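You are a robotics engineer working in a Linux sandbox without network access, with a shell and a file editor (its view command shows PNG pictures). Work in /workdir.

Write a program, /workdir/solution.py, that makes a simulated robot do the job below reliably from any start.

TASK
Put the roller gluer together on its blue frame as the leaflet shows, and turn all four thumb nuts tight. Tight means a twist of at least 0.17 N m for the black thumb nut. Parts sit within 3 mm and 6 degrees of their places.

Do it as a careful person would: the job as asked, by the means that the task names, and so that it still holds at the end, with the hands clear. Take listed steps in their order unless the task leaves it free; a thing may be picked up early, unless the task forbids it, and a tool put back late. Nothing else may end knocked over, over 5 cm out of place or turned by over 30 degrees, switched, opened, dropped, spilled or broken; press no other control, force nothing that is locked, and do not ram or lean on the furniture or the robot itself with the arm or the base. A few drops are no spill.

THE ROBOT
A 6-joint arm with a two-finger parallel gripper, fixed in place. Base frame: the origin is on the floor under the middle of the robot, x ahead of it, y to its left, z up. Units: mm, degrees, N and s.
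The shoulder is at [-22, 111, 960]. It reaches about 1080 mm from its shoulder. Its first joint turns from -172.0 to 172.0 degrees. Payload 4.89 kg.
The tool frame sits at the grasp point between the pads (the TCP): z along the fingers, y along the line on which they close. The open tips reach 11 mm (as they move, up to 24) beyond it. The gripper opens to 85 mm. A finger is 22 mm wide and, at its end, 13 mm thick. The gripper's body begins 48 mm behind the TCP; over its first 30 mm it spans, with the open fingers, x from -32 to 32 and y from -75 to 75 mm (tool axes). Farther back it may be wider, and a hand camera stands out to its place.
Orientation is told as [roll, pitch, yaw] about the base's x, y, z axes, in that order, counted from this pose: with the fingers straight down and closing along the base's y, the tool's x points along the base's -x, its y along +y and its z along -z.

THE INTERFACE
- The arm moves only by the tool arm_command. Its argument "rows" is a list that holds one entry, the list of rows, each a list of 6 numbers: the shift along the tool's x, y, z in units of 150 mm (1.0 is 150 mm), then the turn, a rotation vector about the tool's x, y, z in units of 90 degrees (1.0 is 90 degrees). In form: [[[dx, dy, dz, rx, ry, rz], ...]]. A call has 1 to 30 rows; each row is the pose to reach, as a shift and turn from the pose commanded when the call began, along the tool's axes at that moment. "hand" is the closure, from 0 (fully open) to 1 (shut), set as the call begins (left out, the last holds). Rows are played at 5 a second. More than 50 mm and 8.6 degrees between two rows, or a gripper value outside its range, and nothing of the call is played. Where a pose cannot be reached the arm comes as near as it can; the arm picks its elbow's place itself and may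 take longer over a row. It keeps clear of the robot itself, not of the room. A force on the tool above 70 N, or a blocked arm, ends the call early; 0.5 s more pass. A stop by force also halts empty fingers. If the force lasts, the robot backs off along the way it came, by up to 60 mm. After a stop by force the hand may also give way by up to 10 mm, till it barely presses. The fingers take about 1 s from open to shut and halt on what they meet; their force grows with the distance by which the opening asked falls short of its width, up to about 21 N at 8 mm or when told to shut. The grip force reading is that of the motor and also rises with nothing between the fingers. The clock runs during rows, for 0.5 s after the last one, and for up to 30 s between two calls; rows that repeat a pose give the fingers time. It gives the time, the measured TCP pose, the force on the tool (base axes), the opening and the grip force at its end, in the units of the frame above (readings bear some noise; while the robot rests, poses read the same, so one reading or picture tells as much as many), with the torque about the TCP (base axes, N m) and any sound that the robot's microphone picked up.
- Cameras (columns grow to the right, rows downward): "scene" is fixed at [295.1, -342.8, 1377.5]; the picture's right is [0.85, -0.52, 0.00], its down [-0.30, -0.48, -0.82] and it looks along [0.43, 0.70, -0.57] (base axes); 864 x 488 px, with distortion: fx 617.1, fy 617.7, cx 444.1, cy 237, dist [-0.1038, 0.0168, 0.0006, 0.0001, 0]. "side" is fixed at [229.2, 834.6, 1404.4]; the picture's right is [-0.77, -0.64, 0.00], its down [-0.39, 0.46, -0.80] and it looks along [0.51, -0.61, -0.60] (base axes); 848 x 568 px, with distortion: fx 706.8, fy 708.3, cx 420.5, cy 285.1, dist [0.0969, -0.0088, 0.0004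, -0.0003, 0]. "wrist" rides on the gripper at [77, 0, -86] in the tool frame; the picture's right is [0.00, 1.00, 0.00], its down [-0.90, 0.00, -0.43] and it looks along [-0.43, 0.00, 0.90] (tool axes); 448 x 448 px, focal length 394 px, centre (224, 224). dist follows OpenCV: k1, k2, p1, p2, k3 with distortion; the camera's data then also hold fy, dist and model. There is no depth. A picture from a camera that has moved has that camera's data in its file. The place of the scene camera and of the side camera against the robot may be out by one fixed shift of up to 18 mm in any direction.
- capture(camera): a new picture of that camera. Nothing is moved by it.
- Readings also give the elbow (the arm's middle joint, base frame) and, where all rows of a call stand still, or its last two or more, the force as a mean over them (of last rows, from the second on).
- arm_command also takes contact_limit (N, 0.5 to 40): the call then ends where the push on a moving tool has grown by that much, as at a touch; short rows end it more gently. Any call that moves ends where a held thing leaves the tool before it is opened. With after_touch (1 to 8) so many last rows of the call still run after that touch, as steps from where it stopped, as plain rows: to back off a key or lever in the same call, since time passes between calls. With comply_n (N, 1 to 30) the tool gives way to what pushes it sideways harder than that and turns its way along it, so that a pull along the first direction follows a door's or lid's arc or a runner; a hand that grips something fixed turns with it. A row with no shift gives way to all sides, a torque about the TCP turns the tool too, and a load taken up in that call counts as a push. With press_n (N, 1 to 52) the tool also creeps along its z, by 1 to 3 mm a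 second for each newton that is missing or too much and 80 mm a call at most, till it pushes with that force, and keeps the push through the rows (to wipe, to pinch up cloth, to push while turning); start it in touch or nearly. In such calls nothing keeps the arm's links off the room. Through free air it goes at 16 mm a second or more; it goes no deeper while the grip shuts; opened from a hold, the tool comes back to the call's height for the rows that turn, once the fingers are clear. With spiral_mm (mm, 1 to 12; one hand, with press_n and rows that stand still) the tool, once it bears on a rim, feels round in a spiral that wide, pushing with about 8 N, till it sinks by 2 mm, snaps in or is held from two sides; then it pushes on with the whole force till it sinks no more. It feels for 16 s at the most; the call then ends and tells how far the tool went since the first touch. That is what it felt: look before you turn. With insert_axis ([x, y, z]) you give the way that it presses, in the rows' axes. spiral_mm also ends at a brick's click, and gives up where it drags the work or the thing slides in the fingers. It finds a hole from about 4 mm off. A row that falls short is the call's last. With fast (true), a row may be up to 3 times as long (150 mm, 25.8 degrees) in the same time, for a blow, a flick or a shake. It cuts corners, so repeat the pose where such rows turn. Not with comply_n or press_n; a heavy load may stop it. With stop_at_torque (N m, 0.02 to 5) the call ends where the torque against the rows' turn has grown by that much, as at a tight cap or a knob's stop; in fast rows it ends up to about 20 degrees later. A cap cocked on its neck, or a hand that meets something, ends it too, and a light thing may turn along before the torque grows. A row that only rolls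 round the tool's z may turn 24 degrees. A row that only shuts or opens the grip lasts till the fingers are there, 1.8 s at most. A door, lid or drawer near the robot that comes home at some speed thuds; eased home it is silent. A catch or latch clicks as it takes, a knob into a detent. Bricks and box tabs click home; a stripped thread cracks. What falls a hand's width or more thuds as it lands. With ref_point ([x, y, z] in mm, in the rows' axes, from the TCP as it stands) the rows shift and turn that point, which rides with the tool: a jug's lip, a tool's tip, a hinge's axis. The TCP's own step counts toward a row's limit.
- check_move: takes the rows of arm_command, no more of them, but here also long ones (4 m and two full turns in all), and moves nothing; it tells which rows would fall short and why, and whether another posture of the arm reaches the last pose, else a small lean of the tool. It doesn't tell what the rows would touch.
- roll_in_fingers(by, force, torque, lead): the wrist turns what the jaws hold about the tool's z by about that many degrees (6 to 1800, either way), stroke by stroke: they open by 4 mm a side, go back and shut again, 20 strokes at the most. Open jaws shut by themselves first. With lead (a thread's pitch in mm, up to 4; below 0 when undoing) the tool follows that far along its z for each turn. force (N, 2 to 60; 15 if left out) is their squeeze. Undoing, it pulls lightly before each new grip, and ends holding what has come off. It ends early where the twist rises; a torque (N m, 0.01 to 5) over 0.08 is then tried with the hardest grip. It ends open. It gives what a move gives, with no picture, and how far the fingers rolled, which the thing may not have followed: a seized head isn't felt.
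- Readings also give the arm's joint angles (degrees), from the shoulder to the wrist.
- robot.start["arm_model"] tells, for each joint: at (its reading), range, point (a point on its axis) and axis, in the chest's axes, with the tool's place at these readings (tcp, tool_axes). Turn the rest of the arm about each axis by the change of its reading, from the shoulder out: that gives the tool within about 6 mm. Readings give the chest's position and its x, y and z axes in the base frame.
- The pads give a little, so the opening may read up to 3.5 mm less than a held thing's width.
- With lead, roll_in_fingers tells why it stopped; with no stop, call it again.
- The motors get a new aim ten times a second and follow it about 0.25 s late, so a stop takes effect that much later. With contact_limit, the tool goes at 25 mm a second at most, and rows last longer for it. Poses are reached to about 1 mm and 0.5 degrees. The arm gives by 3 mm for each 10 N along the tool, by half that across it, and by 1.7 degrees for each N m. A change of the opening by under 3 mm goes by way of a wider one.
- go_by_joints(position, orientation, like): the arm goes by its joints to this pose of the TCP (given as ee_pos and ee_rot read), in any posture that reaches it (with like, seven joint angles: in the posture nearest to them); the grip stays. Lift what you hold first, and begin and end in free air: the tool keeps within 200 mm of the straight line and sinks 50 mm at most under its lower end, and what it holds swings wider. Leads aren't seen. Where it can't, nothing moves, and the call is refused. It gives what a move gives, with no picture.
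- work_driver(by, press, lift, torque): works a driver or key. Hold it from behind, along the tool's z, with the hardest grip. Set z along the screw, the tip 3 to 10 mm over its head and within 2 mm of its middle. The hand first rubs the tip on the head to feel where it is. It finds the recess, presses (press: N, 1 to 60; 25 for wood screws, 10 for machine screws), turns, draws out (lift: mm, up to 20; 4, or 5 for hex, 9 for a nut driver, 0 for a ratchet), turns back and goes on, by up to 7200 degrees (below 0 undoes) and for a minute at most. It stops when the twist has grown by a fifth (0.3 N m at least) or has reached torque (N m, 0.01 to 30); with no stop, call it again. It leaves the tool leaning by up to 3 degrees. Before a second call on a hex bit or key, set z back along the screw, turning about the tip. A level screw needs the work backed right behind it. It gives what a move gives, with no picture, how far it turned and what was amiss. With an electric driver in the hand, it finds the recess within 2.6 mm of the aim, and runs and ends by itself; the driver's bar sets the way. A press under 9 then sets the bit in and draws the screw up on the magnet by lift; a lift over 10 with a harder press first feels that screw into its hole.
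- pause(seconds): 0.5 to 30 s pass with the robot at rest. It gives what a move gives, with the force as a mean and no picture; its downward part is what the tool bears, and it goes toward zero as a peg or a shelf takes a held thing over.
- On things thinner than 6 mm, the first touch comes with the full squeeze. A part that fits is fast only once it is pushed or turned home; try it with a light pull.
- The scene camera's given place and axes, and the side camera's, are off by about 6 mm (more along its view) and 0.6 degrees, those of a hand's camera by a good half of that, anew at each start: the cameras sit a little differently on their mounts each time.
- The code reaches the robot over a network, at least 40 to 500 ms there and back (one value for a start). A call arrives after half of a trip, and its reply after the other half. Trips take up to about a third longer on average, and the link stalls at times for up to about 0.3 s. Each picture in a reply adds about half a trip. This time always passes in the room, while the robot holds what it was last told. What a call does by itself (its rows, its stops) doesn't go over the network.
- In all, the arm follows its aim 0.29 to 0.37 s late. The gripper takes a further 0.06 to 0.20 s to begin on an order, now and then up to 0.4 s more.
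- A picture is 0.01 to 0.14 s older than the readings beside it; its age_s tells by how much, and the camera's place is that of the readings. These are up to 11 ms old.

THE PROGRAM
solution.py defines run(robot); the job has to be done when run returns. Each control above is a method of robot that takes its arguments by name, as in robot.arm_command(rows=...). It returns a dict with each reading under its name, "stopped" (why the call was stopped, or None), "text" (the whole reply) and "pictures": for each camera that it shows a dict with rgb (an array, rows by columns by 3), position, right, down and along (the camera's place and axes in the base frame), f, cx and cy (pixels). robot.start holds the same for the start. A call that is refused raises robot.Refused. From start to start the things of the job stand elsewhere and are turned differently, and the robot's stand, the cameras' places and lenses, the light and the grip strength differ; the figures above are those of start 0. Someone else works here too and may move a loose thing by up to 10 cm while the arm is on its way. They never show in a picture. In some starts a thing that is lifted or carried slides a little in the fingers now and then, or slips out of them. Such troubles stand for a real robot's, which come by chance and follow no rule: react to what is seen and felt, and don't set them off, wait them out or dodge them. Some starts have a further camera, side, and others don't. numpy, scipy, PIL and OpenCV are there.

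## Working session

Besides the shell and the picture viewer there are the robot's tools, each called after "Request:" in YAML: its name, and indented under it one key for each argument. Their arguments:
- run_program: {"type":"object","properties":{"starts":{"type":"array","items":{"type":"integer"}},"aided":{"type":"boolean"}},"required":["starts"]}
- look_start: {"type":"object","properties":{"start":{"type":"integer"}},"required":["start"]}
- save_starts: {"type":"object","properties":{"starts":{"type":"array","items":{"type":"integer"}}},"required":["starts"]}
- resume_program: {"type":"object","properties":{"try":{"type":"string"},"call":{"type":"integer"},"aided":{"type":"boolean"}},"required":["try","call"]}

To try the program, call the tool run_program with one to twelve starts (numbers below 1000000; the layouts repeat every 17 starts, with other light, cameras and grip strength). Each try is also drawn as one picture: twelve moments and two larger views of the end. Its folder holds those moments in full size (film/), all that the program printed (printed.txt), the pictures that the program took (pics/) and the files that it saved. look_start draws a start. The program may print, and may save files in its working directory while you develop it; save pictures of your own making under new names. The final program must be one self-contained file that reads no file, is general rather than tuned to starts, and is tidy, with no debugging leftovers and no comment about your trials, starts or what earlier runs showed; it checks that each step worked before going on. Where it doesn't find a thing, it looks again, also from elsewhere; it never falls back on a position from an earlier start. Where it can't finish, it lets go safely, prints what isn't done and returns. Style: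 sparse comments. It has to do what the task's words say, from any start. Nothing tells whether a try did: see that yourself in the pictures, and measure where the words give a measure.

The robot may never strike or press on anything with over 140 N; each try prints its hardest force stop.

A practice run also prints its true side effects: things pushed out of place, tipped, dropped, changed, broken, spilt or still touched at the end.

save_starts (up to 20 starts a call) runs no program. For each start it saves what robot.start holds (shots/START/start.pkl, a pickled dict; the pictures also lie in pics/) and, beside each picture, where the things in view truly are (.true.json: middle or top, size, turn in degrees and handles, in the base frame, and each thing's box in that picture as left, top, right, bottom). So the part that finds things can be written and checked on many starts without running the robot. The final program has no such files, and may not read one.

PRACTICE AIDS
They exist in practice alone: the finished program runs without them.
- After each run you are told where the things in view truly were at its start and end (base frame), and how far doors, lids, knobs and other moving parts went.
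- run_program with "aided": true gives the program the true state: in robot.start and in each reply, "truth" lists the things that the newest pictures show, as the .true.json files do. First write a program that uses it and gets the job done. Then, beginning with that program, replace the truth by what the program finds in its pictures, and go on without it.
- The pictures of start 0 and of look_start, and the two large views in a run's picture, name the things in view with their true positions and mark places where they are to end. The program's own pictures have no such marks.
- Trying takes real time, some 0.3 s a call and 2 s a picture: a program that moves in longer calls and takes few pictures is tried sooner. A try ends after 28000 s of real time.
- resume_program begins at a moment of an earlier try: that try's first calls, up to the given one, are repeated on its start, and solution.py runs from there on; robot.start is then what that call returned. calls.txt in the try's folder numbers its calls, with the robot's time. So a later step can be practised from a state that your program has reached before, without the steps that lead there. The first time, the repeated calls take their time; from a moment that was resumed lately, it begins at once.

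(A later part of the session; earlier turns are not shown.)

Request:
run_program:
  starts: [380,391,392,393,394,395,396,397,398,399,400,401]

```text
start 380: the program ran to its end; ended at 1442 s after 338 calls; force stops 0; side effects: none; picture: runs/039_start380/film.png
truly, at the start (base frame, mm): brass lower bearing middle [884.0, 393.0, 750.0], turned -78.0 degrees; brass lower bearing middle [530.0, 286.0, 750.0], turned -36.0 degrees; white middle bearing middle [524.0, 353.0, 760.0], turned -30.0 degrees; white middle bearing middle [686.0, 20.0, 760.0], turned 17.0 degrees; red top bearing middle [617.0, 483.0, 750.0], turned 21.0 degrees; red top bearing middle [596.0, 361.0, 750.0], turned 178.0 degrees; orange glue pan middle [666.0, 342.0, 752.0], turned 24.0 degrees; brass glue roller middle [843.0, 147.0, 766.0], turned 22.0 degrees; green press roller middle [589.0, 69.0, 756.0], turned 86.0 degrees; silver bridge plate middle [787.0, -15.0, 753.0], turned -4.0 degrees; yellow rubber buffer middle [646.0, 49.0, 745.0], turned -4.0 degrees; yellow rubber buffer middle [915.0, 36.0, 745.0], turned -100.0 degrees; cream feed plate middle [815.0, 85.0, 745.0], turned -92.0 degrees; purple guide bar middle [911.0, 168.0, 747.0], turned 18.0 degrees; black thumb nut middle [726.0, 77.0, 748.0], turned -33.0 degrees; black thumb nut middle [634.0, -29.0, 748.0], turned -6.0 degrees
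truly, at the end (base frame, mm): brass lower bearing middle [675.0, 153.0, 774.0], turned -90.0 degrees; brass lower bearing middle [675.0, 257.0, 774.0], turned -90.0 degrees; white middle bearing middle [675.0, 257.0, 805.0], turned -90.0 degrees; white middle bearing middle [675.0, 153.0, 805.0], turned -90.0 degrees; red top bearing middle [675.0, 154.0, 836.0], turned 90.0 degrees; red top bearing middle [675.0, 258.0, 836.0], turned -90.0 degrees; orange glue pan middle [675.0, 206.0, 764.0], turned 90.0 degrees; brass glue roller middle [675.0, 192.0, 785.0], turned -90.0 degrees; green press roller middle [675.0, 205.0, 825.0], turned -90.0 degrees; silver bridge plate middle [676.0, 205.0, 859.0], turned 90.0 degrees; yellow rubber buffer middle [695.0, 154.0, 859.0], turned 11.0 degrees; yellow rubber buffer middle [655.0, 258.0, 859.0], turned -53.0 degrees; cream feed plate middle [588.0, 196.0, 804.0], turned -89.0 degrees; purple guide bar middle [579.0, 179.0, 816.0], turned 90.0 degrees; black thumb nut middle [655.0, 257.0, 872.0], turned -172.0 degrees; black thumb nut middle [552.0, 179.0, 831.0], turned -42.0 degrees
The gluer is together, and its four thumb nuts are tight.
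done 18 calls 338 1883s MB 378 cpu 162

start 391: the program ran to its end; ended at 1193 s after 284 calls; force stops 0; side effects: none; picture: runs/039_start391/film.png
truly, at the start (base frame, mm): brass lower bearing middle [927.0, 330.0, 750.0], turned 179.0 degrees; brass lower bearing middle [548.0, 474.0, 750.0], turned 107.0 degrees; white middle bearing middle [610.0, 461.0, 760.0], turned 171.0 degrees; white middle bearing middle [816.0, 442.0, 760.0], turned 128.0 degrees; red top bearing middle [611.0, 379.0, 750.0], turned -11.0 degrees; red top bearing middle [671.0, 533.0, 750.0], turned 111.0 degrees; orange glue pan middle [691.0, 431.0, 752.0], turned -78.0 degrees; brass glue roller middle [825.0, 266.0, 776.0], turned -93.0 degrees; green press roller middle [678.0, 121.0, 756.0], turned 62.0 degrees; silver bridge plate middle [830.0, 38.0, 753.0], turned 1.0 degrees; yellow rubber buffer middle [552.0, 187.0, 745.0], turned -122.0 degrees; yellow rubber buffer middle [757.0, 130.0, 745.0], turned 97.0 degrees; cream feed plate middle [836.0, 135.0, 745.0], turned -92.0 degrees; purple guide bar middle [546.0, 380.0, 747.0], turned 156.0 degrees; black thumb nut middle [704.0, 102.0, 748.0], turned 46.0 degrees; black thumb nut middle [708.0, 374.0, 748.0], turned 97.0 degrees
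truly, at the end (base frame, mm): brass lower bearing middle [675.0, 203.0, 774.0], turned 90.0 degrees; brass lower bearing middle [675.0, 307.0, 774.0], turned 90.0 degrees; white middle bearing middle [676.0, 307.0, 805.0], turned 90.0 degrees; white middle bearing middle [675.0, 203.0, 805.0], turned 90.0 degrees; red top bearing middle [675.0, 308.0, 836.0], turned -90.0 degrees; red top bearing middle [675.0, 203.0, 836.0], turned 90.0 degrees; orange glue pan middle [675.0, 255.0, 764.0], turned 90.0 degrees; brass glue roller middle [675.0, 242.0, 785.0], turned -90.0 degrees; green press roller middle [675.0, 255.0, 825.0], turned 90.0 degrees; silver bridge plate middle [675.0, 255.0, 859.0], turned 90.0 degrees; yellow rubber buffer middle [695.0, 204.0, 859.0], turned -45.0 degrees; yellow rubber buffer middle [655.0, 307.0, 859.0], turned 129.0 degrees; cream feed plate middle [588.0, 247.0, 804.0], turned -90.0 degrees; purple guide bar middle [579.0, 228.0, 816.0], turned 90.0 degrees; black thumb nut middle [552.0, 229.0, 831.0], turned 6.0 degrees; black thumb nut middle [656.0, 307.0, 872.0], turned -161.0 degrees
The gluer is together, and its four thumb nuts are tight.
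done 18 calls 284 1724s MB 391 cpu 118

start 392: the program ran to its end; ended at 1367 s after 317 calls; force stops 0; side effects: none; picture: runs/039_start392/film.png
truly, at the start (base frame, mm): brass lower bearing middle [562.0, 390.0, 750.0], turned 176.0 degrees; brass lower bearing middle [499.0, 216.0, 750.0], turned -163.0 degrees; white middle bearing middle [468.0, 33.0, 760.0], turned -24.0 degrees; white middle bearing middle [634.0, 419.0, 760.0], turned 172.0 degrees; red top bearing middle [537.0, 309.0, 750.0], turned 66.0 degrees; red top bearing middle [478.0, 404.0, 750.0], turned -114.0 degrees; orange glue pan middle [767.0, 371.0, 752.0], turned 78.0 degrees; brass glue roller middle [738.0, 172.0, 776.0], turned -90.0 degrees; green press roller middle [603.0, 46.0, 756.0], turned -170.0 degrees; silver bridge plate middle [713.0, -55.0, 753.0], turned 2.0 degrees; yellow rubber buffer middle [800.0, 249.0, 745.0], turned 141.0 degrees; yellow rubber buffer middle [579.0, 254.0, 745.0], turned 57.0 degrees; cream feed plate middle [754.0, 52.0, 745.0], turned 82.0 degrees; purple guide bar middle [652.0, 335.0, 747.0], turned -132.0 degrees; black thumb nut middle [445.0, 272.0, 748.0], turned 149.0 degrees; black thumb nut middle [475.0, -62.0, 748.0], turned -58.0 degrees
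truly, at the end (base frame, mm): brass lower bearing middle [575.0, 103.0, 774.0], turned -90.0 degrees; brass lower bearing middle [575.0, 207.0, 774.0], turned -90.0 degrees; white middle bearing middle [575.0, 208.0, 805.0], turned 90.0 degrees; white middle bearing middle [575.0, 103.0, 805.0], turned -90.0 degrees; red top bearing middle [575.0, 207.0, 836.0], turned 91.0 degrees; red top bearing middle [575.0, 103.0, 836.0], turned -90.0 degrees; orange glue pan middle [574.0, 155.0, 764.0], turned 90.0 degrees; brass glue roller middle [575.0, 142.0, 785.0], turned -90.0 degrees; green press roller middle [575.0, 155.0, 825.0], turned -90.0 degrees; silver bridge plate middle [576.0, 155.0, 859.0], turned 90.0 degrees; yellow rubber buffer middle [556.0, 208.0, 859.0], turned -174.0 degrees; yellow rubber buffer middle [594.0, 103.0, 859.0], turned 178.0 degrees; cream feed plate middle [488.0, 146.0, 804.0], turned -90.0 degrees; purple guide bar middle [480.0, 128.0, 816.0], turned -90.0 degrees; black thumb nut middle [594.0, 103.0, 872.0], turned 4.0 degrees; black thumb nut middle [452.0, 129.0, 831.0], turned -140.0 degrees
The gluer is together, and its four thumb nuts are tight.
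done 18 calls 317 1811s MB 385 cpu 123

start 393: the program ran to its end; ended at 1311 s after 287 calls; force stops 0; side effects: none; picture: runs/039_start393/film.png
truly, at the start (base frame, mm): brass lower bearing middle [497.0, 417.0, 750.0], turned -174.0 degrees; brass lower bearing middle [440.0, 68.0, 750.0], turned -139.0 degrees; white middle bearing middle [485.0, 125.0, 760.0], turned 90.0 degrees; white middle bearing middle [825.0, 343.0, 760.0], turned -36.0 degrees; red top bearing middle [553.0, 476.0, 750.0], turned -107.0 degrees; red top bearing middle [787.0, 462.0, 750.0], turned 123.0 degrees; orange glue pan middle [593.0, 403.0, 752.0], turned -117.0 degrees; brass glue roller middle [581.0, 112.0, 773.0], turned -77.0 degrees; green press roller middle [740.0, 95.0, 756.0], turned -175.0 degrees; silver bridge plate middle [751.0, -5.0, 753.0], turned 145.0 degrees; yellow rubber buffer middle [620.0, 0.0, 745.0], turned -126.0 degrees; yellow rubber buffer middle [437.0, -19.0, 745.0], turned -9.0 degrees; cream feed plate middle [550.0, 48.0, 745.0], turned -174.0 degrees; purple guide bar middle [722.0, 396.0, 747.0], turned -80.0 degrees; black thumb nut middle [446.0, -60.0, 748.0], turned -149.0 degrees; black thumb nut middle [474.0, 259.0, 748.0], turned 8.0 degrees
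truly, at the end (base frame, mm): brass lower bearing middle [575.0, 153.0, 774.0], turned -90.0 degrees; brass lower bearing middle [575.0, 257.0, 774.0], turned -90.0 degrees; white middle bearing middle [575.0, 257.0, 805.0], turned 90.0 degrees; white middle bearing middle [575.0, 154.0, 805.0], turned -90.0 degrees; red top bearing middle [575.0, 257.0, 836.0], turned -90.0 degrees; red top bearing middle [575.0, 153.0, 836.0], turned 90.0 degrees; orange glue pan middle [575.0, 205.0, 764.0], turned -90.0 degrees; brass glue roller middle [575.0, 191.0, 785.0], turned -90.0 degrees; green press roller middle [576.0, 205.0, 825.0], turned -90.0 degrees; silver bridge plate middle [575.0, 206.0, 859.0], turned -90.0 degrees; yellow rubber buffer middle [595.0, 154.0, 859.0], turned -97.0 degrees; yellow rubber buffer middle [555.0, 257.0, 859.0], turned 121.0 degrees; cream feed plate middle [487.0, 196.0, 804.0], turned -90.0 degrees; purple guide bar middle [479.0, 178.0, 816.0], turned -90.0 degrees; black thumb nut middle [507.0, 179.0, 831.0], turned -170.0 degrees; black thumb nut middle [594.0, 153.0, 872.0], turned -89.0 degrees
The gluer is together, and its four thumb nuts are tight.
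done 18 calls 287 1712s MB 377 cpu 100

start 394: the program ran to its end; ended at 1408 s after 331 calls; force stops 0; side effects: none; picture: runs/039_start394/film.png
truly, at the start (base frame, mm): brass lower bearing middle [710.0, 287.0, 750.0], turned -132.0 degrees; brass lower bearing middle [769.0, 334.0, 750.0], turned -99.0 degrees; white middle bearing middle [639.0, 76.0, 760.0], turned 140.0 degrees; white middle bearing middle [848.0, 356.0, 760.0], turned -155.0 degrees; red top bearing middle [641.0, 264.0, 750.0], turned -103.0 degrees; red top bearing middle [697.0, 222.0, 750.0], turned 18.0 degrees; orange glue pan middle [966.0, 316.0, 752.0], turned -87.0 degrees; brass glue roller middle [949.0, 64.0, 773.0], turned -42.0 degrees; green press roller middle [685.0, -8.0, 756.0], turned 177.0 degrees; silver bridge plate middle [918.0, -61.0, 753.0], turned -6.0 degrees; yellow rubber buffer middle [758.0, 44.0, 745.0], turned 170.0 degrees; yellow rubber buffer middle [817.0, -35.0, 745.0], turned 120.0 degrees; cream feed plate middle [923.0, 50.0, 745.0], turned -125.0 degrees; purple guide bar middle [687.0, 403.0, 747.0], turned 64.0 degrees; black thumb nut middle [656.0, -73.0, 748.0], turned 6.0 degrees; black thumb nut middle [635.0, 219.0, 748.0], turned 41.0 degrees
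truly, at the end (base frame, mm): brass lower bearing middle [775.0, 208.0, 774.0], turned -90.0 degrees; brass lower bearing middle [775.0, 103.0, 774.0], turned 90.0 degrees; white middle bearing middle [775.0, 208.0, 805.0], turned -90.0 degrees; white middle bearing middle [775.0, 103.0, 805.0], turned -90.0 degrees; red top bearing middle [775.0, 104.0, 836.0], turned -90.0 degrees; red top bearing middle [775.0, 208.0, 836.0], turned 90.0 degrees; orange glue pan middle [776.0, 156.0, 764.0], turned 90.0 degrees; brass glue roller middle [775.0, 143.0, 785.0], turned -90.0 degrees; green press roller middle [775.0, 155.0, 825.0], turned -90.0 degrees; silver bridge plate middle [775.0, 156.0, 859.0], turned 90.0 degrees; yellow rubber buffer middle [795.0, 104.0, 859.0], turned 114.0 degrees; yellow rubber buffer middle [756.0, 208.0, 859.0], turned 166.0 degrees; cream feed plate middle [688.0, 147.0, 804.0], turned -90.0 degrees; purple guide bar middle [679.0, 129.0, 816.0], turned 90.0 degrees; black thumb nut middle [652.0, 129.0, 831.0], turned 31.0 degrees; black thumb nut middle [794.0, 103.0, 872.0], turned -95.0 degrees
The gluer is together, and its four thumb nuts are tight.
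done 18 calls 331 1880s MB 369 cpu 150

start 395: the program ran to its end; ended at 1412 s after 297 calls; force stops 0; side effects: none; picture: runs/039_start395/film.png
truly, at the start (base frame, mm): brass lower bearing middle [720.0, 519.0, 750.0], turned -81.0 degrees; brass lower bearing middle [707.0, 421.0, 750.0], turned 95.0 degrees; white middle bearing middle [620.0, 538.0, 760.0], turned 11.0 degrees; white middle bearing middle [756.0, 573.0, 760.0], turned 24.0 degrees; red top bearing middle [590.0, 463.0, 750.0], turned -65.0 degrees; red top bearing middle [707.0, 573.0, 750.0], turned -162.0 degrees; orange glue pan middle [840.0, 497.0, 752.0], turned -82.0 degrees; brass glue roller middle [957.0, 424.0, 764.0], turned -83.0 degrees; green press roller middle [832.0, 417.0, 756.0], turned 0.0 degrees; silver bridge plate middle [918.0, 86.0, 753.0], turned 175.0 degrees; yellow rubber buffer middle [965.0, 283.0, 745.0], turned -176.0 degrees; yellow rubber buffer middle [606.0, 237.0, 745.0], turned 110.0 degrees; cream feed plate middle [880.0, 194.0, 745.0], turned -113.0 degrees; purple guide bar middle [708.0, 113.0, 747.0], turned 145.0 degrees; black thumb nut middle [618.0, 391.0, 748.0], turned 63.0 degrees; black thumb nut middle [622.0, 194.0, 748.0], turned -23.0 degrees
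truly, at the end (base frame, mm): brass lower bearing middle [725.0, 357.0, 774.0], turned -90.0 degrees; brass lower bearing middle [725.0, 254.0, 774.0], turned 90.0 degrees; white middle bearing middle [725.0, 357.0, 805.0], turned 90.0 degrees; white middle bearing middle [725.0, 253.0, 805.0], turned 90.0 degrees; red top bearing middle [725.0, 357.0, 836.0], turned -90.0 degrees; red top bearing middle [725.0, 253.0, 836.0], turned -90.0 degrees; orange glue pan middle [726.0, 306.0, 764.0], turned -90.0 degrees; brass glue roller middle [725.0, 291.0, 785.0], turned -90.0 degrees; green press roller middle [726.0, 304.0, 825.0], turned 90.0 degrees; silver bridge plate middle [726.0, 306.0, 859.0], turned -90.0 degrees; yellow rubber buffer middle [706.0, 358.0, 859.0], turned -161.0 degrees; yellow rubber buffer middle [745.0, 253.0, 859.0], turned -149.0 degrees; cream feed plate middle [638.0, 297.0, 804.0], turned -90.0 degrees; purple guide bar middle [630.0, 279.0, 816.0], turned -90.0 degrees; black thumb nut middle [744.0, 253.0, 872.0], turned -139.0 degrees; black thumb nut middle [705.0, 357.0, 872.0], turned -169.0 degrees
The gluer is together, and its four thumb nuts are tight.
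done 18 calls 297 1921s MB 379 cpu 148

start 396: the program ran to its end; ended at 1455 s after 334 calls; force stops 0; side effects: none; picture: runs/039_start396/film.png
truly, at the start (base frame, mm): brass lower bearing middle [696.0, 377.0, 750.0], turned 154.0 degrees; brass lower bearing middle [659.0, 295.0, 750.0], turned 145.0 degrees; white middle bearing middle [875.0, 326.0, 760.0], turned 114.0 degrees; white middle bearing middle [599.0, 478.0, 760.0], turned -164.0 degrees; red top bearing middle [591.0, 331.0, 750.0], turned -92.0 degrees; red top bearing middle [772.0, 369.0, 750.0], turned -42.0 degrees; orange glue pan middle [932.0, 432.0, 752.0], turned -43.0 degrees; brass glue roller middle [950.0, 164.0, 764.0], turned 85.0 degrees; green press roller middle [643.0, 96.0, 756.0], turned 36.0 degrees; silver bridge plate middle [873.0, -17.0, 753.0], turned 4.0 degrees; yellow rubber buffer middle [571.0, -6.0, 745.0], turned -178.0 degrees; yellow rubber buffer middle [610.0, 21.0, 745.0], turned -17.0 degrees; cream feed plate middle [837.0, 85.0, 745.0], turned 177.0 degrees; purple guide bar middle [849.0, 409.0, 747.0], turned 10.0 degrees; black thumb nut middle [603.0, 273.0, 748.0], turned -55.0 degrees; black thumb nut middle [738.0, 36.0, 748.0], turned -41.0 degrees
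truly, at the end (base frame, mm): brass lower bearing middle [725.0, 257.0, 774.0], turned 90.0 degrees; brass lower bearing middle [725.0, 153.0, 774.0], turned -90.0 degrees; white middle bearing middle [725.0, 258.0, 805.0], turned 90.0 degrees; white middle bearing middle [725.0, 153.0, 805.0], turned -90.0 degrees; red top bearing middle [725.0, 153.0, 836.0], turned -90.0 degrees; red top bearing middle [725.0, 257.0, 836.0], turned -90.0 degrees; orange glue pan middle [725.0, 205.0, 764.0], turned -90.0 degrees; brass glue roller middle [725.0, 191.0, 785.0], turned -90.0 degrees; green press roller middle [725.0, 205.0, 825.0], turned 90.0 degrees; silver bridge plate middle [726.0, 206.0, 859.0], turned 90.0 degrees; yellow rubber buffer middle [706.0, 258.0, 859.0], turned -174.0 degrees; yellow rubber buffer middle [744.0, 154.0, 859.0], turned -61.0 degrees; cream feed plate middle [638.0, 196.0, 804.0], turned -90.0 degrees; purple guide bar middle [630.0, 179.0, 816.0], turned 90.0 degrees; black thumb nut middle [744.0, 153.0, 872.0], turned -179.0 degrees; black thumb nut middle [705.0, 257.0, 872.0], turned 141.0 degrees
The gluer is together, and its four thumb nuts are tight.
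done 18 calls 334 1898s MB 389 cpu 161

start 397: the program ran to its end; ended at 1304 s after 296 calls; force stops 0; side effects: none; picture: runs/039_start397/film.png
truly, at the start (base frame, mm): brass lower bearing middle [884.0, 392.0, 750.0], turned -78.0 degrees; brass lower bearing middle [530.0, 286.0, 750.0], turned -36.0 degrees; white middle bearing middle [524.0, 353.0, 760.0], turned -30.0 degrees; white middle bearing middle [686.0, 20.0, 760.0], turned 17.0 degrees; red top bearing middle [617.0, 483.0, 750.0], turned 21.0 degrees; red top bearing middle [597.0, 361.0, 750.0], turned 178.0 degrees; orange glue pan middle [666.0, 342.0, 752.0], turned 24.0 degrees; brass glue roller middle [843.0, 147.0, 766.0], turned 22.0 degrees; green press roller middle [589.0, 69.0, 756.0], turned 86.0 degrees; silver bridge plate middle [787.0, -15.0, 753.0], turned -4.0 degrees; yellow rubber buffer middle [646.0, 48.0, 745.0], turned -4.0 degrees; yellow rubber buffer middle [915.0, 36.0, 745.0], turned -100.0 degrees; cream feed plate middle [815.0, 85.0, 745.0], turned -92.0 degrees; purple guide bar middle [911.0, 167.0, 747.0], turned 18.0 degrees; black thumb nut middle [726.0, 77.0, 748.0], turned -33.0 degrees; black thumb nut middle [634.0, -29.0, 748.0], turned -6.0 degrees
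truly, at the end (base frame, mm): brass lower bearing middle [675.0, 153.0, 774.0], turned -90.0 degrees; brass lower bearing middle [675.0, 258.0, 774.0], turned -90.0 degrees; white middle bearing middle [675.0, 257.0, 805.0], turned -90.0 degrees; white middle bearing middle [675.0, 153.0, 805.0], turned 90.0 degrees; red top bearing middle [675.0, 153.0, 836.0], turned 90.0 degrees; red top bearing middle [675.0, 257.0, 836.0], turned -91.0 degrees; orange glue pan middle [676.0, 205.0, 764.0], turned 90.0 degrees; brass glue roller middle [676.0, 193.0, 785.0], turned -90.0 degrees; green press roller middle [675.0, 204.0, 825.0], turned -90.0 degrees; silver bridge plate middle [676.0, 206.0, 859.0], turned 90.0 degrees; yellow rubber buffer middle [695.0, 153.0, 859.0], turned 24.0 degrees; yellow rubber buffer middle [656.0, 258.0, 859.0], turned -69.0 degrees; cream feed plate middle [589.0, 197.0, 804.0], turned -90.0 degrees; purple guide bar middle [580.0, 178.0, 816.0], turned 90.0 degrees; black thumb nut middle [655.0, 257.0, 872.0], turned 167.0 degrees; black thumb nut middle [552.0, 179.0, 831.0], turned -55.0 degrees
The gluer is together, and its four thumb nuts are tight.
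done 18 calls 296 1811s MB 370 cpu 128

start 398: the program ran to its end; ended at 1309 s after 317 calls; force stops 0; side effects: none; picture: runs/039_start398/film.png
truly, at the start (base frame, mm): brass lower bearing middle [775.0, 429.0, 750.0], turned 155.0 degrees; brass lower bearing middle [726.0, 532.0, 750.0], turned -138.0 degrees; white middle bearing middle [962.0, 412.0, 760.0], turned 62.0 degrees; white middle bearing middle [699.0, 441.0, 760.0], turned 20.0 degrees; red top bearing middle [666.0, 500.0, 750.0], turned -160.0 degrees; red top bearing middle [600.0, 135.0, 750.0], turned -109.0 degrees; orange glue pan middle [932.0, 538.0, 752.0], turned 13.0 degrees; brass glue roller middle [888.0, 321.0, 776.0], turned -90.0 degrees; green press roller middle [774.0, 211.0, 756.0], turned 48.0 degrees; silver bridge plate middle [824.0, 89.0, 753.0], turned -6.0 degrees; yellow rubber buffer middle [641.0, 387.0, 745.0], turned 33.0 degrees; yellow rubber buffer middle [962.0, 121.0, 745.0], turned -156.0 degrees; cream feed plate middle [846.0, 180.0, 745.0], turned -95.0 degrees; purple guide bar middle [826.0, 529.0, 747.0], turned -65.0 degrees; black thumb nut middle [593.0, 365.0, 748.0], turned 21.0 degrees; black thumb nut middle [638.0, 227.0, 748.0], turned 138.0 degrees
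truly, at the end (base frame, mm): brass lower bearing middle [725.0, 357.0, 774.0], turned 90.0 degrees; brass lower bearing middle [725.0, 253.0, 774.0], turned -90.0 degrees; white middle bearing middle [725.0, 253.0, 805.0], turned 90.0 degrees; white middle bearing middle [725.0, 358.0, 805.0], turned 90.0 degrees; red top bearing middle [725.0, 253.0, 836.0], turned -90.0 degrees; red top bearing middle [725.0, 358.0, 836.0], turned -90.0 degrees; orange glue pan middle [726.0, 306.0, 764.0], turned 90.0 degrees; brass glue roller middle [725.0, 292.0, 785.0], turned -90.0 degrees; green press roller middle [725.0, 305.0, 825.0], turned 90.0 degrees; silver bridge plate middle [726.0, 306.0, 859.0], turned 90.0 degrees; yellow rubber buffer middle [745.0, 253.0, 859.0], turned 100.0 degrees; yellow rubber buffer middle [705.0, 357.0, 859.0], turned -126.0 degrees; cream feed plate middle [639.0, 295.0, 804.0], turned -90.0 degrees; purple guide bar middle [630.0, 279.0, 816.0], turned 90.0 degrees; black thumb nut middle [705.0, 357.0, 872.0], turned 169.0 degrees; black thumb nut middle [744.0, 253.0, 872.0], turned 104.0 degrees
The gluer is together, and its four thumb nuts are tight.
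done 18 calls 317 1841s MB 372 cpu 156

start 399: the program ran to its end; ended at 1368 s after 306 calls; force stops 0; side effects: none; picture: runs/039_start399/film.png
truly, at the start (base frame, mm): brass lower bearing middle [521.0, 539.0, 750.0], turned -129.0 degrees; brass lower bearing middle [679.0, 484.0, 750.0], turned 140.0 degrees; white middle bearing middle [571.0, 486.0, 760.0], turned 92.0 degrees; white middle bearing middle [530.0, 383.0, 760.0], turned -108.0 degrees; red top bearing middle [707.0, 550.0, 750.0], turned 39.0 degrees; red top bearing middle [658.0, 403.0, 750.0], turned -49.0 degrees; orange glue pan middle [781.0, 550.0, 752.0], turned 113.0 degrees; brass glue roller middle [779.0, 205.0, 773.0], turned -178.0 degrees; green press roller middle [565.0, 147.0, 756.0], turned -14.0 degrees; silver bridge plate middle [818.0, 97.0, 753.0], turned -11.0 degrees; yellow rubber buffer middle [466.0, 217.0, 745.0], turned 53.0 degrees; yellow rubber buffer middle [472.0, 167.0, 745.0], turned 30.0 degrees; cream feed plate middle [756.0, 212.0, 745.0], turned -103.0 degrees; purple guide bar middle [838.0, 453.0, 747.0], turned -9.0 degrees; black thumb nut middle [563.0, 432.0, 748.0], turned 164.0 degrees; black thumb nut middle [562.0, 87.0, 748.0], turned 13.0 degrees
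truly, at the end (base frame, mm): brass lower bearing middle [625.0, 253.0, 774.0], turned -90.0 degrees; brass lower bearing middle [625.0, 357.0, 774.0], turned 90.0 degrees; white middle bearing middle [625.0, 253.0, 805.0], turned 90.0 degrees; white middle bearing middle [625.0, 357.0, 805.0], turned -90.0 degrees; red top bearing middle [625.0, 253.0, 836.0], turned 92.0 degrees; red top bearing middle [625.0, 358.0, 836.0], turned 90.0 degrees; orange glue pan middle [626.0, 304.0, 764.0], turned 90.0 degrees; brass glue roller middle [625.0, 291.0, 785.0], turned -90.0 degrees; green press roller middle [625.0, 304.0, 825.0], turned 90.0 degrees; silver bridge plate middle [626.0, 306.0, 859.0], turned 90.0 degrees; yellow rubber buffer middle [644.0, 252.0, 859.0], turned 76.0 degrees; yellow rubber buffer middle [606.0, 357.0, 859.0], turned 36.0 degrees; cream feed plate middle [539.0, 297.0, 804.0], turned -90.0 degrees; purple guide bar middle [529.0, 278.0, 816.0], turned 90.0 degrees; black thumb nut middle [644.0, 253.0, 872.0], turned -64.0 degrees; black thumb nut middle [605.0, 357.0, 872.0], turned -142.0 degrees
The gluer is together, and its four thumb nuts are tight.
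done 18 calls 306 1866s MB 379 cpu 125

start 400: the program ran to its end; ended at 1389 s after 307 calls; force stops 0; side effects: none; picture: runs/039_start400/film.png
truly, at the start (base frame, mm): brass lower bearing middle [597.0, 324.0, 750.0], turned -58.0 degrees; brass lower bearing middle [444.0, 414.0, 750.0], turned -100.0 degrees; white middle bearing middle [612.0, 395.0, 760.0], turned 97.0 degrees; white middle bearing middle [456.0, 357.0, 760.0], turned -113.0 degrees; red top bearing middle [556.0, 393.0, 750.0], turned 85.0 degrees; red top bearing middle [580.0, 435.0, 750.0], turned -100.0 degrees; orange glue pan middle [717.0, 423.0, 752.0], turned -126.0 degrees; brass glue roller middle [674.0, 106.0, 764.0], turned -170.0 degrees; green press roller middle [743.0, 223.0, 762.0], turned -43.0 degrees; silver bridge plate middle [593.0, -7.0, 753.0], turned -8.0 degrees; yellow rubber buffer middle [513.0, 143.0, 745.0], turned 109.0 degrees; yellow rubber buffer middle [655.0, 78.0, 745.0], turned 104.0 degrees; cream feed plate middle [769.0, 110.0, 745.0], turned -98.0 degrees; purple guide bar middle [762.0, 357.0, 747.0], turned -88.0 degrees; black thumb nut middle [461.0, 79.0, 748.0], turned 173.0 degrees; black thumb nut middle [534.0, 335.0, 748.0], turned -43.0 degrees
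truly, at the end (base frame, mm): brass lower bearing middle [575.0, 257.0, 774.0], turned -90.0 degrees; brass lower bearing middle [575.0, 153.0, 774.0], turned -90.0 degrees; white middle bearing middle [575.0, 153.0, 805.0], turned 90.0 degrees; white middle bearing middle [575.0, 257.0, 805.0], turned -90.0 degrees; red top bearing middle [575.0, 258.0, 836.0], turned 90.0 degrees; red top bearing middle [575.0, 153.0, 836.0], turned -90.0 degrees; orange glue pan middle [575.0, 204.0, 764.0], turned -90.0 degrees; brass glue roller middle [575.0, 191.0, 785.0], turned -90.0 degrees; green press roller middle [575.0, 206.0, 825.0], turned 90.0 degrees; silver bridge plate middle [575.0, 205.0, 859.0], turned 89.0 degrees; yellow rubber buffer middle [594.0, 153.0, 859.0], turned 111.0 degrees; yellow rubber buffer middle [556.0, 258.0, 859.0], turned 85.0 degrees; cream feed plate middle [488.0, 195.0, 804.0], turned -90.0 degrees; purple guide bar middle [479.0, 179.0, 816.0], turned -90.0 degrees; black thumb nut middle [507.0, 179.0, 831.0], turned 78.0 degrees; black thumb nut middle [452.0, 179.0, 831.0], turned 154.0 degrees
The gluer is together, and its four thumb nuts are tight.
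done 18 calls 307 1948s MB 382 cpu 145

start 401: the program ran to its end; ended at 1401 s after 309 calls; force stops 0; side effects: none; picture: runs/039_start401/film.png
truly, at the start (base frame, mm): brass lower bearing middle [629.0, 396.0, 750.0], turned 125.0 degrees; brass lower bearing middle [816.0, 476.0, 750.0], turned 52.0 degrees; white middle bearing middle [927.0, 492.0, 760.0], turned -136.0 degrees; white middle bearing middle [719.0, 123.0, 760.0], turned 104.0 degrees; red top bearing middle [688.0, 390.0, 750.0], turned 61.0 degrees; red top bearing middle [973.0, 269.0, 750.0], turned 105.0 degrees; orange glue pan middle [628.0, 507.0, 752.0], turned -75.0 degrees; brass glue roller middle [869.0, 205.0, 764.0], turned 178.0 degrees; green press roller middle [846.0, 370.0, 756.0], turned 180.0 degrees; silver bridge plate middle [836.0, 44.0, 753.0], turned 0.0 degrees; yellow rubber buffer middle [651.0, 317.0, 745.0], turned 19.0 degrees; yellow rubber buffer middle [584.0, 129.0, 745.0], turned -168.0 degrees; cream feed plate middle [865.0, 135.0, 745.0], turned -92.0 degrees; purple guide bar middle [972.0, 358.0, 747.0], turned -145.0 degrees; black thumb nut middle [570.0, 50.0, 748.0], turned -102.0 degrees; black thumb nut middle [643.0, 144.0, 748.0], turned 129.0 degrees
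truly, at the end (base frame, mm): brass lower bearing middle [725.0, 307.0, 774.0], turned 89.0 degrees; brass lower bearing middle [725.0, 203.0, 774.0], turned 90.0 degrees; white middle bearing middle [725.0, 203.0, 805.0], turned -90.0 degrees; white middle bearing middle [725.0, 307.0, 805.0], turned 90.0 degrees; red top bearing middle [725.0, 308.0, 836.0], turned 90.0 degrees; red top bearing middle [725.0, 203.0, 836.0], turned 90.0 degrees; orange glue pan middle [725.0, 255.0, 764.0], turned 90.0 degrees; brass glue roller middle [725.0, 241.0, 785.0], turned -90.0 degrees; green press roller middle [725.0, 256.0, 825.0], turned -90.0 degrees; silver bridge plate middle [725.0, 256.0, 859.0], turned 90.0 degrees; yellow rubber buffer middle [705.0, 307.0, 859.0], turned 103.0 degrees; yellow rubber buffer middle [745.0, 203.0, 859.0], turned 148.0 degrees; cream feed plate middle [638.0, 247.0, 804.0], turned -90.0 degrees; purple guide bar middle [629.0, 229.0, 816.0], turned -90.0 degrees; black thumb nut middle [657.0, 229.0, 831.0], turned 171.0 degrees; black thumb nut middle [744.0, 203.0, 872.0], turned 64.0 degrees
The gluer is together, and its four thumb nuts are tight.
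done 18 calls 309 1847s MB 389 cpu 167
```

```bash
cd /workdir && python sm.py '039*' | cut -c1-700; grep -h -c heard runs/039_*/log.txt | tr '\n' ' '; grep -H heard runs/039_*/log.txt | cut -c1-260; grep -h roll_in_fingers runs/039_*/log.txt | sed -E 's/.*stopped: //' | sort | uniq -c
```

```text
039_start380 | 2:slid(4,0d) hang@28 | 3:v lose(bearing)#58 foundT second_view#58 v confirm#60 | 6:SLIP#104 recover#104 lose(bearing)#105 v foundT second_view#109 v confirm#111 regrasp lay_down#115 recover#116 lose(bearing)#117 SLIP#118 v foundT second_view#121 v confirm#123 regrasp lay_down#127 SLIP#138 recover#138 lose(bearing)#139 v foundT second_view#143 v confirm#145 | 7:slid(4,0d) | 14:roll?#268 | END done 18 1883s
039_start391 | 3:hang@46 | 5:spiral hang@59 | 10:spiral hang@23 | END done 18 1724s
039_start392 | 3:v lose(bearing)#56 foundT second_view#56 v confirm#58 | 4:hang@2 | 7:hang@-1 | 8:spiral hang@18 | 9:spiral hang@19 | 10:set_aside(buffer)#152 lay_down#157 | 14:roll?#235 | 15:regrasp lay_down#243 | END done 18 1811s
039_start393 | 1:set_aside(roller)#21 lay_down#25 | 2:spiral hang@54 | 4:hang@3 j | 7:hang@4 | 14:roll?#217 | END done 18 1712s
039_start394 | 1:regrasp lay_down#25 | 3:SLIP#62 recover#62 lose(bearing)#63 v foundT second_view#67 v confirm#69 regrasp lay_down#74 SLIP#75 recover#75 lose(bearing)#76 v foundT second_view#80 v confirm#82 regrasp lay_down#87 | 4:hang@-1 | 5:hang@3 | 7:slid(4,0d) | 9:spiral hang@18 | 10:set_aside(buffer)#181 lay_down#185 | 14:roll?#262 | END done 18 1880s
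039_start395 | 1:spiral hang@5 | 3:hang@79 j j | 4:slid(2,1d) hang@1 | 5:spiral hang@59 | 8:v lose(bearing)#126 foundT second_view#126 v confirm#128 | 12:spiral hang@14 | 14:roll?#228 | END done 18 1921s
039_start396 | 1:regrasp lay_down#25 | 8:SLIP#124 recover#124 lose(bearing)#125 v foundT second_view#129 v confirm#131 | 9:regrasp lose(bearing)#145 re re v foundT second_view#153 v confirm#155 regrasp lay_down#159 SLIP#161 recover#161 lose(bearing)#162 v foundT second_view#166 v confirm#168 regrasp lay_down#172 | 12:spiral hang@15 | END done 18 1898s
039_start397 | 4:slid(1,2d) lay_down#66 | 8:spiral hang@18 | 9:hang@4 | 14:roll?#226 | END done 18 1811s
039_start398 | 1:regrasp lay_down#25 | 2:slid(3,0d) | 8:spiral hang@18 | 9:spiral hang@18 | 14:roll?#215 | 16:SLIP#238 recover#238 lose(bar)#239 v foundT second_view#243 v confirm#245 regrasp lay_down#258 | END done 18 1841s
039_start399 | 4:SLIP#64 recover#64 lose(roller)#65 v foundT second_view#69 v confirm#71 hang@3 j | 6:hang@4 | 7:hang@-1 | 9:spiral hang@18 | 13:roll?#202 | 14:recover#211 lose(nut)#212 SLIP#213 v foundT second_view#216 v confirm#218 roll?#234 | END done 18 1866s
039_start400 | 1:set_aside(buffer)#21 uncover(buffer)#21 lose(buffer)#22 re re v foundT second_view#30 v confirm#32 | 3:hang@8 | 6:spiral hang@59 | 8:spiral hang@17 | 9:spiral hang@18 | 12:slid(2,0d) spiral hang@13 | 13:roll?#204 | 17:v lose(nut)#262 foundT second_view#262 v confirm#264 re | END done 18 1948s
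039_start401 | 2:v lose(bearing)#43 foundT second_view#43 v confirm#45 | 6:regrasp lay_down#99 | 16:regrasp lay_down#251 | END done 18 1847s
0 0 0 0 0 0 0 0 0 0 0 0       1 [191 978s]    roll_in_fingers {'by': 1200, 'torque': 0.25, 'lead': 1.0} -> mean force: [-0.09, 0.17, 0.04] | fingers rolled: 1050.0 | strokes: 7
      1 [194 1011s]    roll_in_fingers {'by': 1200, 'torque': 0.25, 'lead': 1.0} -> mean force: [-0.03, -0.07, 0.08] | fingers rolled: 1050.0 | strokes: 7
      1 [196 918s]    roll_in_fingers {'by': 1200, 'torque': 0.25, 'lead': 1.0} -> mean force: [-0.22, 0.26, 0.07] | fingers rolled: 1050.0 | strokes: 7
      1 [201 1043s]    roll_in_fingers {'by': 1200, 'torque': 0.25, 'lead': 1.0} -> mean force: [0.14, -0.23, -0.09] | fingers rolled: 1050.0 | strokes: 7
      1 [203 1155s]    roll_in_fingers {'by': 1200, 'torque': 0.25, 'lead': 1.0} -> mean force: [-0.04, -0.15, -0.01] | fingers rolled: 1050.0 | strokes: 7
      1 [204 1071s]    roll_in_fingers {'by': 1200, 'torque': 0.25, 'lead': 1.0} -> mean force: [-0.05, 0.19, 0.19] | fingers rolled: 1050.0 | strokes: 7
      1 [204 1227s]    roll_in_fingers {'by': 900, 'torque': 0.25, 'lead': 1.0} -> mean force: [0.01, -0.16, 0.16] | fingers rolled: 720.0 | strokes: 6
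      1 [205 1025s]    roll_in_fingers {'by': 1200, 'torque': 0.25, 'lead': 1.0} -> mean force: [-0.05, -0.03, -0.19] | fingers rolled: 1050.0 | strokes: 7
      1 [207 1179s]    roll_in_fingers {'by': 1200, 'torque': 0.25, 'lead': 1.0} -> mean force: [0.08, 0.03, -0.29] | fingers rolled: 1050.0 | strokes: 7
      1 [211 1184s]    roll_in_fingers {'by': 1200, 'torque': 0.25, 'lead': 1.0} -> mean force: [-0.1, 0.11, -0.01] | fingers rolled: 1050.0 | strokes: 7
      1 [213 1005s]    roll_in_fingers {'by': 1200, 'torque': 0.25, 'lead': 1.0} -> mean force: [-0.02, 0.33, 0.05] | fingers rolled: 1050.0 | strokes: 7
      1 [214 1219s]    roll_in_fingers {'by': 1200, 'torque': 0.25, 'lead': 1.0} -> mean force: [0.11, 0.04, -0.34] | fingers rolled: 1050.0 | strokes: 7
      1 [216 1125s]    roll_in_fingers {'by': 1200, 'torque': 0.25, 'lead': 1.0} -> mean force: [0.11, 0.01, 0.02] | fingers rolled: 1050.0 | strokes: 7
      1 [224 1287s]    roll_in_fingers {'by': 1200, 'torque': 0.25, 'lead': 1.0} -> mean force: [0.18, -0.23, -0.16] | fingers rolled: 1050.0 | strokes: 7
      1 [224 1392s]    roll_in_fingers {'by': 1200, 'torque': 0.25, 'lead': 1.0} -> mean force: [-0.15, -0.07, 0.24] | fingers rolled: 1050.0 | strokes: 7
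      1 [225 1233s]    roll_in_fingers {'by': 1200, 'torque': 0.25, 'lead': 1.0} -> mean force: [-0.1, 0.02, -0.07] | fingers rolled: 1050.0 | strokes: 7
      1 [226 1318s]    roll_in_fingers {'by': 900, 'torque': 0.25, 'lead': 1.0} -> mean force: [0.2, 0.09, -0.03] | fingers rolled: 683.0 | strokes: 6
      1 [227 1406s]    roll_in_fingers {'by': 1200, 'torque': 0.25, 'lead': 1.0} -> mean force: [-0.09, 0.07, 0.08] | fingers rolled: 1050.0 | strokes: 7
      1 [233 1277s]    roll_in_fingers {'by': 1200, 'torque': 0.25, 'lead': 1.0} -> mean force: [0.01, -0.03, 0.08] | fingers rolled: 1050.0 | strokes: 7
      1 [234 1210s]    roll_in_fingers {'by': 1200, 'torque': 0.25, 'lead': 1.0} -> mean force: [-0.1, -0.04, -0.01] | fingers rolled: 1050.0 | strokes: 7
      1 [241 1145s]    roll_in_fingers {'by': 1200, 'torque': 0.25, 'lead': 1.0} -> mean force: [-0.13, -0.16, 0.05] | fingers rolled: 1050.0 | strokes: 7
      1 [243 1152s]    roll_in_fingers {'by': 1200, 'torque': 0.25, 'lead': 1.0} -> mean force: [0.08, -0.06, 0.18] | fingers rolled: 1050.0 | strokes: 7
      1 [247 1124s]    roll_in_fingers {'by': 1200, 'torque': 0.25, 'lead': 1.0} -> mean force: [0.26, 0.06, 0.06] | fingers rolled: 1050.0 | strokes: 7
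      1 [258 1451s]    roll_in_fingers {'by': 1200, 'torque': 0.25, 'lead': 1.0} -> mean force: [0.0, -0.11, -0.07] | fingers rolled: 1050.0 | strokes: 7
      1 [261 1360s]    roll_in_fingers {'by': 1200, 'torque': 0.25, 'lead': 1.0} -> mean force: [0.06, 0.09, -0.12] | fingers rolled: 1050.0 | strokes: 7
      1 [261 1446s]    roll_in_fingers {'by': 1200, 'torque': 0.25, 'lead': 1.0} -> mean force: [-0.23, 0.02, 0.01] | fingers rolled: 1050.0 | strokes: 7
      1 [263 1370s]    roll_in_fingers {'by': 1200, 'torque': 0.25, 'lead': 1.0} -> mean force: [-0.25, 0.22, 0.1] | fingers rolled: 1050.0 | strokes: 7
      1 [267 1336s]    roll_in_fingers {'by': 1200, 'torque': 0.25, 'lead': 1.0} -> mean force: [-0.08, 0.02, -0.06] | fingers rolled: 1050.0 | strokes: 7
      1 [270 1571s]    roll_in_fingers {'by': 1200, 'torque': 0.25, 'lead': 1.0} -> mean force: [-0.07, -0.21, -0.22] | fingers rolled: 1050.0 | strokes: 7
      1 [271 1696s]    roll_in_fingers {'by': 1200, 'torque': 0.25, 'lead': 1.0} -> mean force: [-0.13, 0.06, 0.06] | fingers rolled: 1050.0 | strokes: 7
      1 [278 1655s]    roll_in_fingers {'by': 1200, 'torque': 0.25, 'lead': 1.0} -> mean force: [0.04, 0.16, -0.01] | fingers rolled: 1050.0 | strokes: 7
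      1 [280 1627s]    roll_in_fingers {'by': 1200, 'torque': 0.25, 'lead': 1.0} -> mean force: [0.21, -0.11, -0.02] | fingers rolled: 1050.0 | strokes: 7
      1 [281 1631s]    roll_in_fingers {'by': 1200, 'torque': 0.25, 'lead': 1.0} -> mean force: [0.07, 0.17, 0.01] | fingers rolled: 1050.0 | strokes: 7
      1 [281 1729s]    roll_in_fingers {'by': 1200, 'torque': 0.25, 'lead': 1.0} -> mean force: [-0.15, 0.16, 0.03] | fingers rolled: 1050.0 | strokes: 7
      1 [283 1642s]    roll_in_fingers {'by': 1200, 'torque': 0.25, 'lead': 1.0} -> mean force: [0.02, 0.19, -0.14] | fingers rolled: 1050.0 | strokes: 7
      1 [290 1546s]    roll_in_fingers {'by': 1200, 'torque': 0.25, 'lead': 1.0} -> mean force: [-0.13, 0.07, 0.01] | fingers rolled: 1050.0 | strokes: 7
      1 [290 1745s]    roll_in_fingers {'by': 1200, 'torque': 0.25, 'lead': 1.0} -> mean force: [0.1, 0.17, 0.08] | fingers rolled: 1050.0 | strokes: 7
      1 [291 1628s]    roll_in_fingers {'by': 1200, 'torque': 0.25, 'lead': 1.0} -> mean force: [-0.04, 0.05, 0.0] | fingers rolled: 1050.0 | strokes: 7
      1 [291 1838s]    roll_in_fingers {'by': 1200, 'torque': 0.25, 'lead': 1.0} -> mean force: [0.0, -0.18, -0.18] | fingers rolled: 1050.0 | strokes: 7
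      1 [300 1768s]    roll_in_fingers {'by': 1200, 'torque': 0.25, 'lead': 1.0} -> mean force: [0.03, 0.19, -0.04] | fingers rolled: 1050.0 | strokes: 7
      1 [301 1871s]    roll_in_fingers {'by': 1200, 'torque': 0.25, 'lead': 1.0} -> mean force: [-0.05, 0.04, -0.06] | fingers rolled: 1050.0 | strokes: 7
      1 [303 1784s]    roll_in_fingers {'by': 1200, 'torque': 0.25, 'lead': 1.0} -> mean force: [-0.08, 0.28, 0.1] | fingers rolled: 1050.0 | strokes: 7
      1 [305 1664s]    roll_in_fingers {'by': 1200, 'torque': 0.25, 'lead': 1.0} -> mean force: [0.08, 0.06, -0.17] | fingers rolled: 1050.0 | strokes: 7
      1 [307 1688s]    roll_in_fingers {'by': 1200, 'torque': 0.25, 'lead': 1.0} -> mean force: [-0.3, 0.21, -0.03] | fingers rolled: 1050.0 | strokes: 7
      1 [311 1712s]    roll_in_fingers {'by': 1200, 'torque': 0.25, 'lead': 1.0} -> mean force: [0.2, -0.03, 0.08] | fingers rolled: 1050.0 | strokes: 7
      1 [311 1768s]    roll_in_fingers {'by': 1200, 'torque': 0.25, 'lead': 1.0} -> mean force: [0.01, 0.14, -0.15] | fingers rolled: 1050.0 | strokes: 7
      1 [312 1658s]    roll_in_fingers {'by': 1200, 'torque': 0.25, 'lead': 1.0} -> mean force: [0.0, 0.1, -0.08] | fingers rolled: 1050.0 | strokes: 7
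      1 [325 1810s]    roll_in_fingers {'by': 1200, 'torque': 0.25, 'lead': 1.0} -> mean force: [0.17, 0.04, -0.08] | fingers rolled: 1050.0 | strokes: 7
      1 [328 1835s]    roll_in_fingers {'by': 1200, 'torque': 0.25, 'lead': 1.0} -> mean force: [0.04, -0.14, -0.17] | fingers rolled: 1050.0 | strokes: 7
      1 [332 1812s]    roll_in_fingers {'by': 1200, 'torque': 0.25, 'lead': 1.0} -> mean force: [0.01, 0.0, 0.07] | fingers rolled: 1050.0 | strokes: 7
      3 it turns too hard, or the strokes slip, at about 0.17 N m
      1 it turns too hard, or the strokes slip, at about 0.19 N m
      1 it turns too hard, or the strokes slip, at about 0.21 N m
      1 it turns too hard, or the strokes slip, at about 0.22 N m
      2 it turns too hard, or the strokes slip, at about 0.23 N m
     92 the twist at the wrist rose to the torque asked for
```

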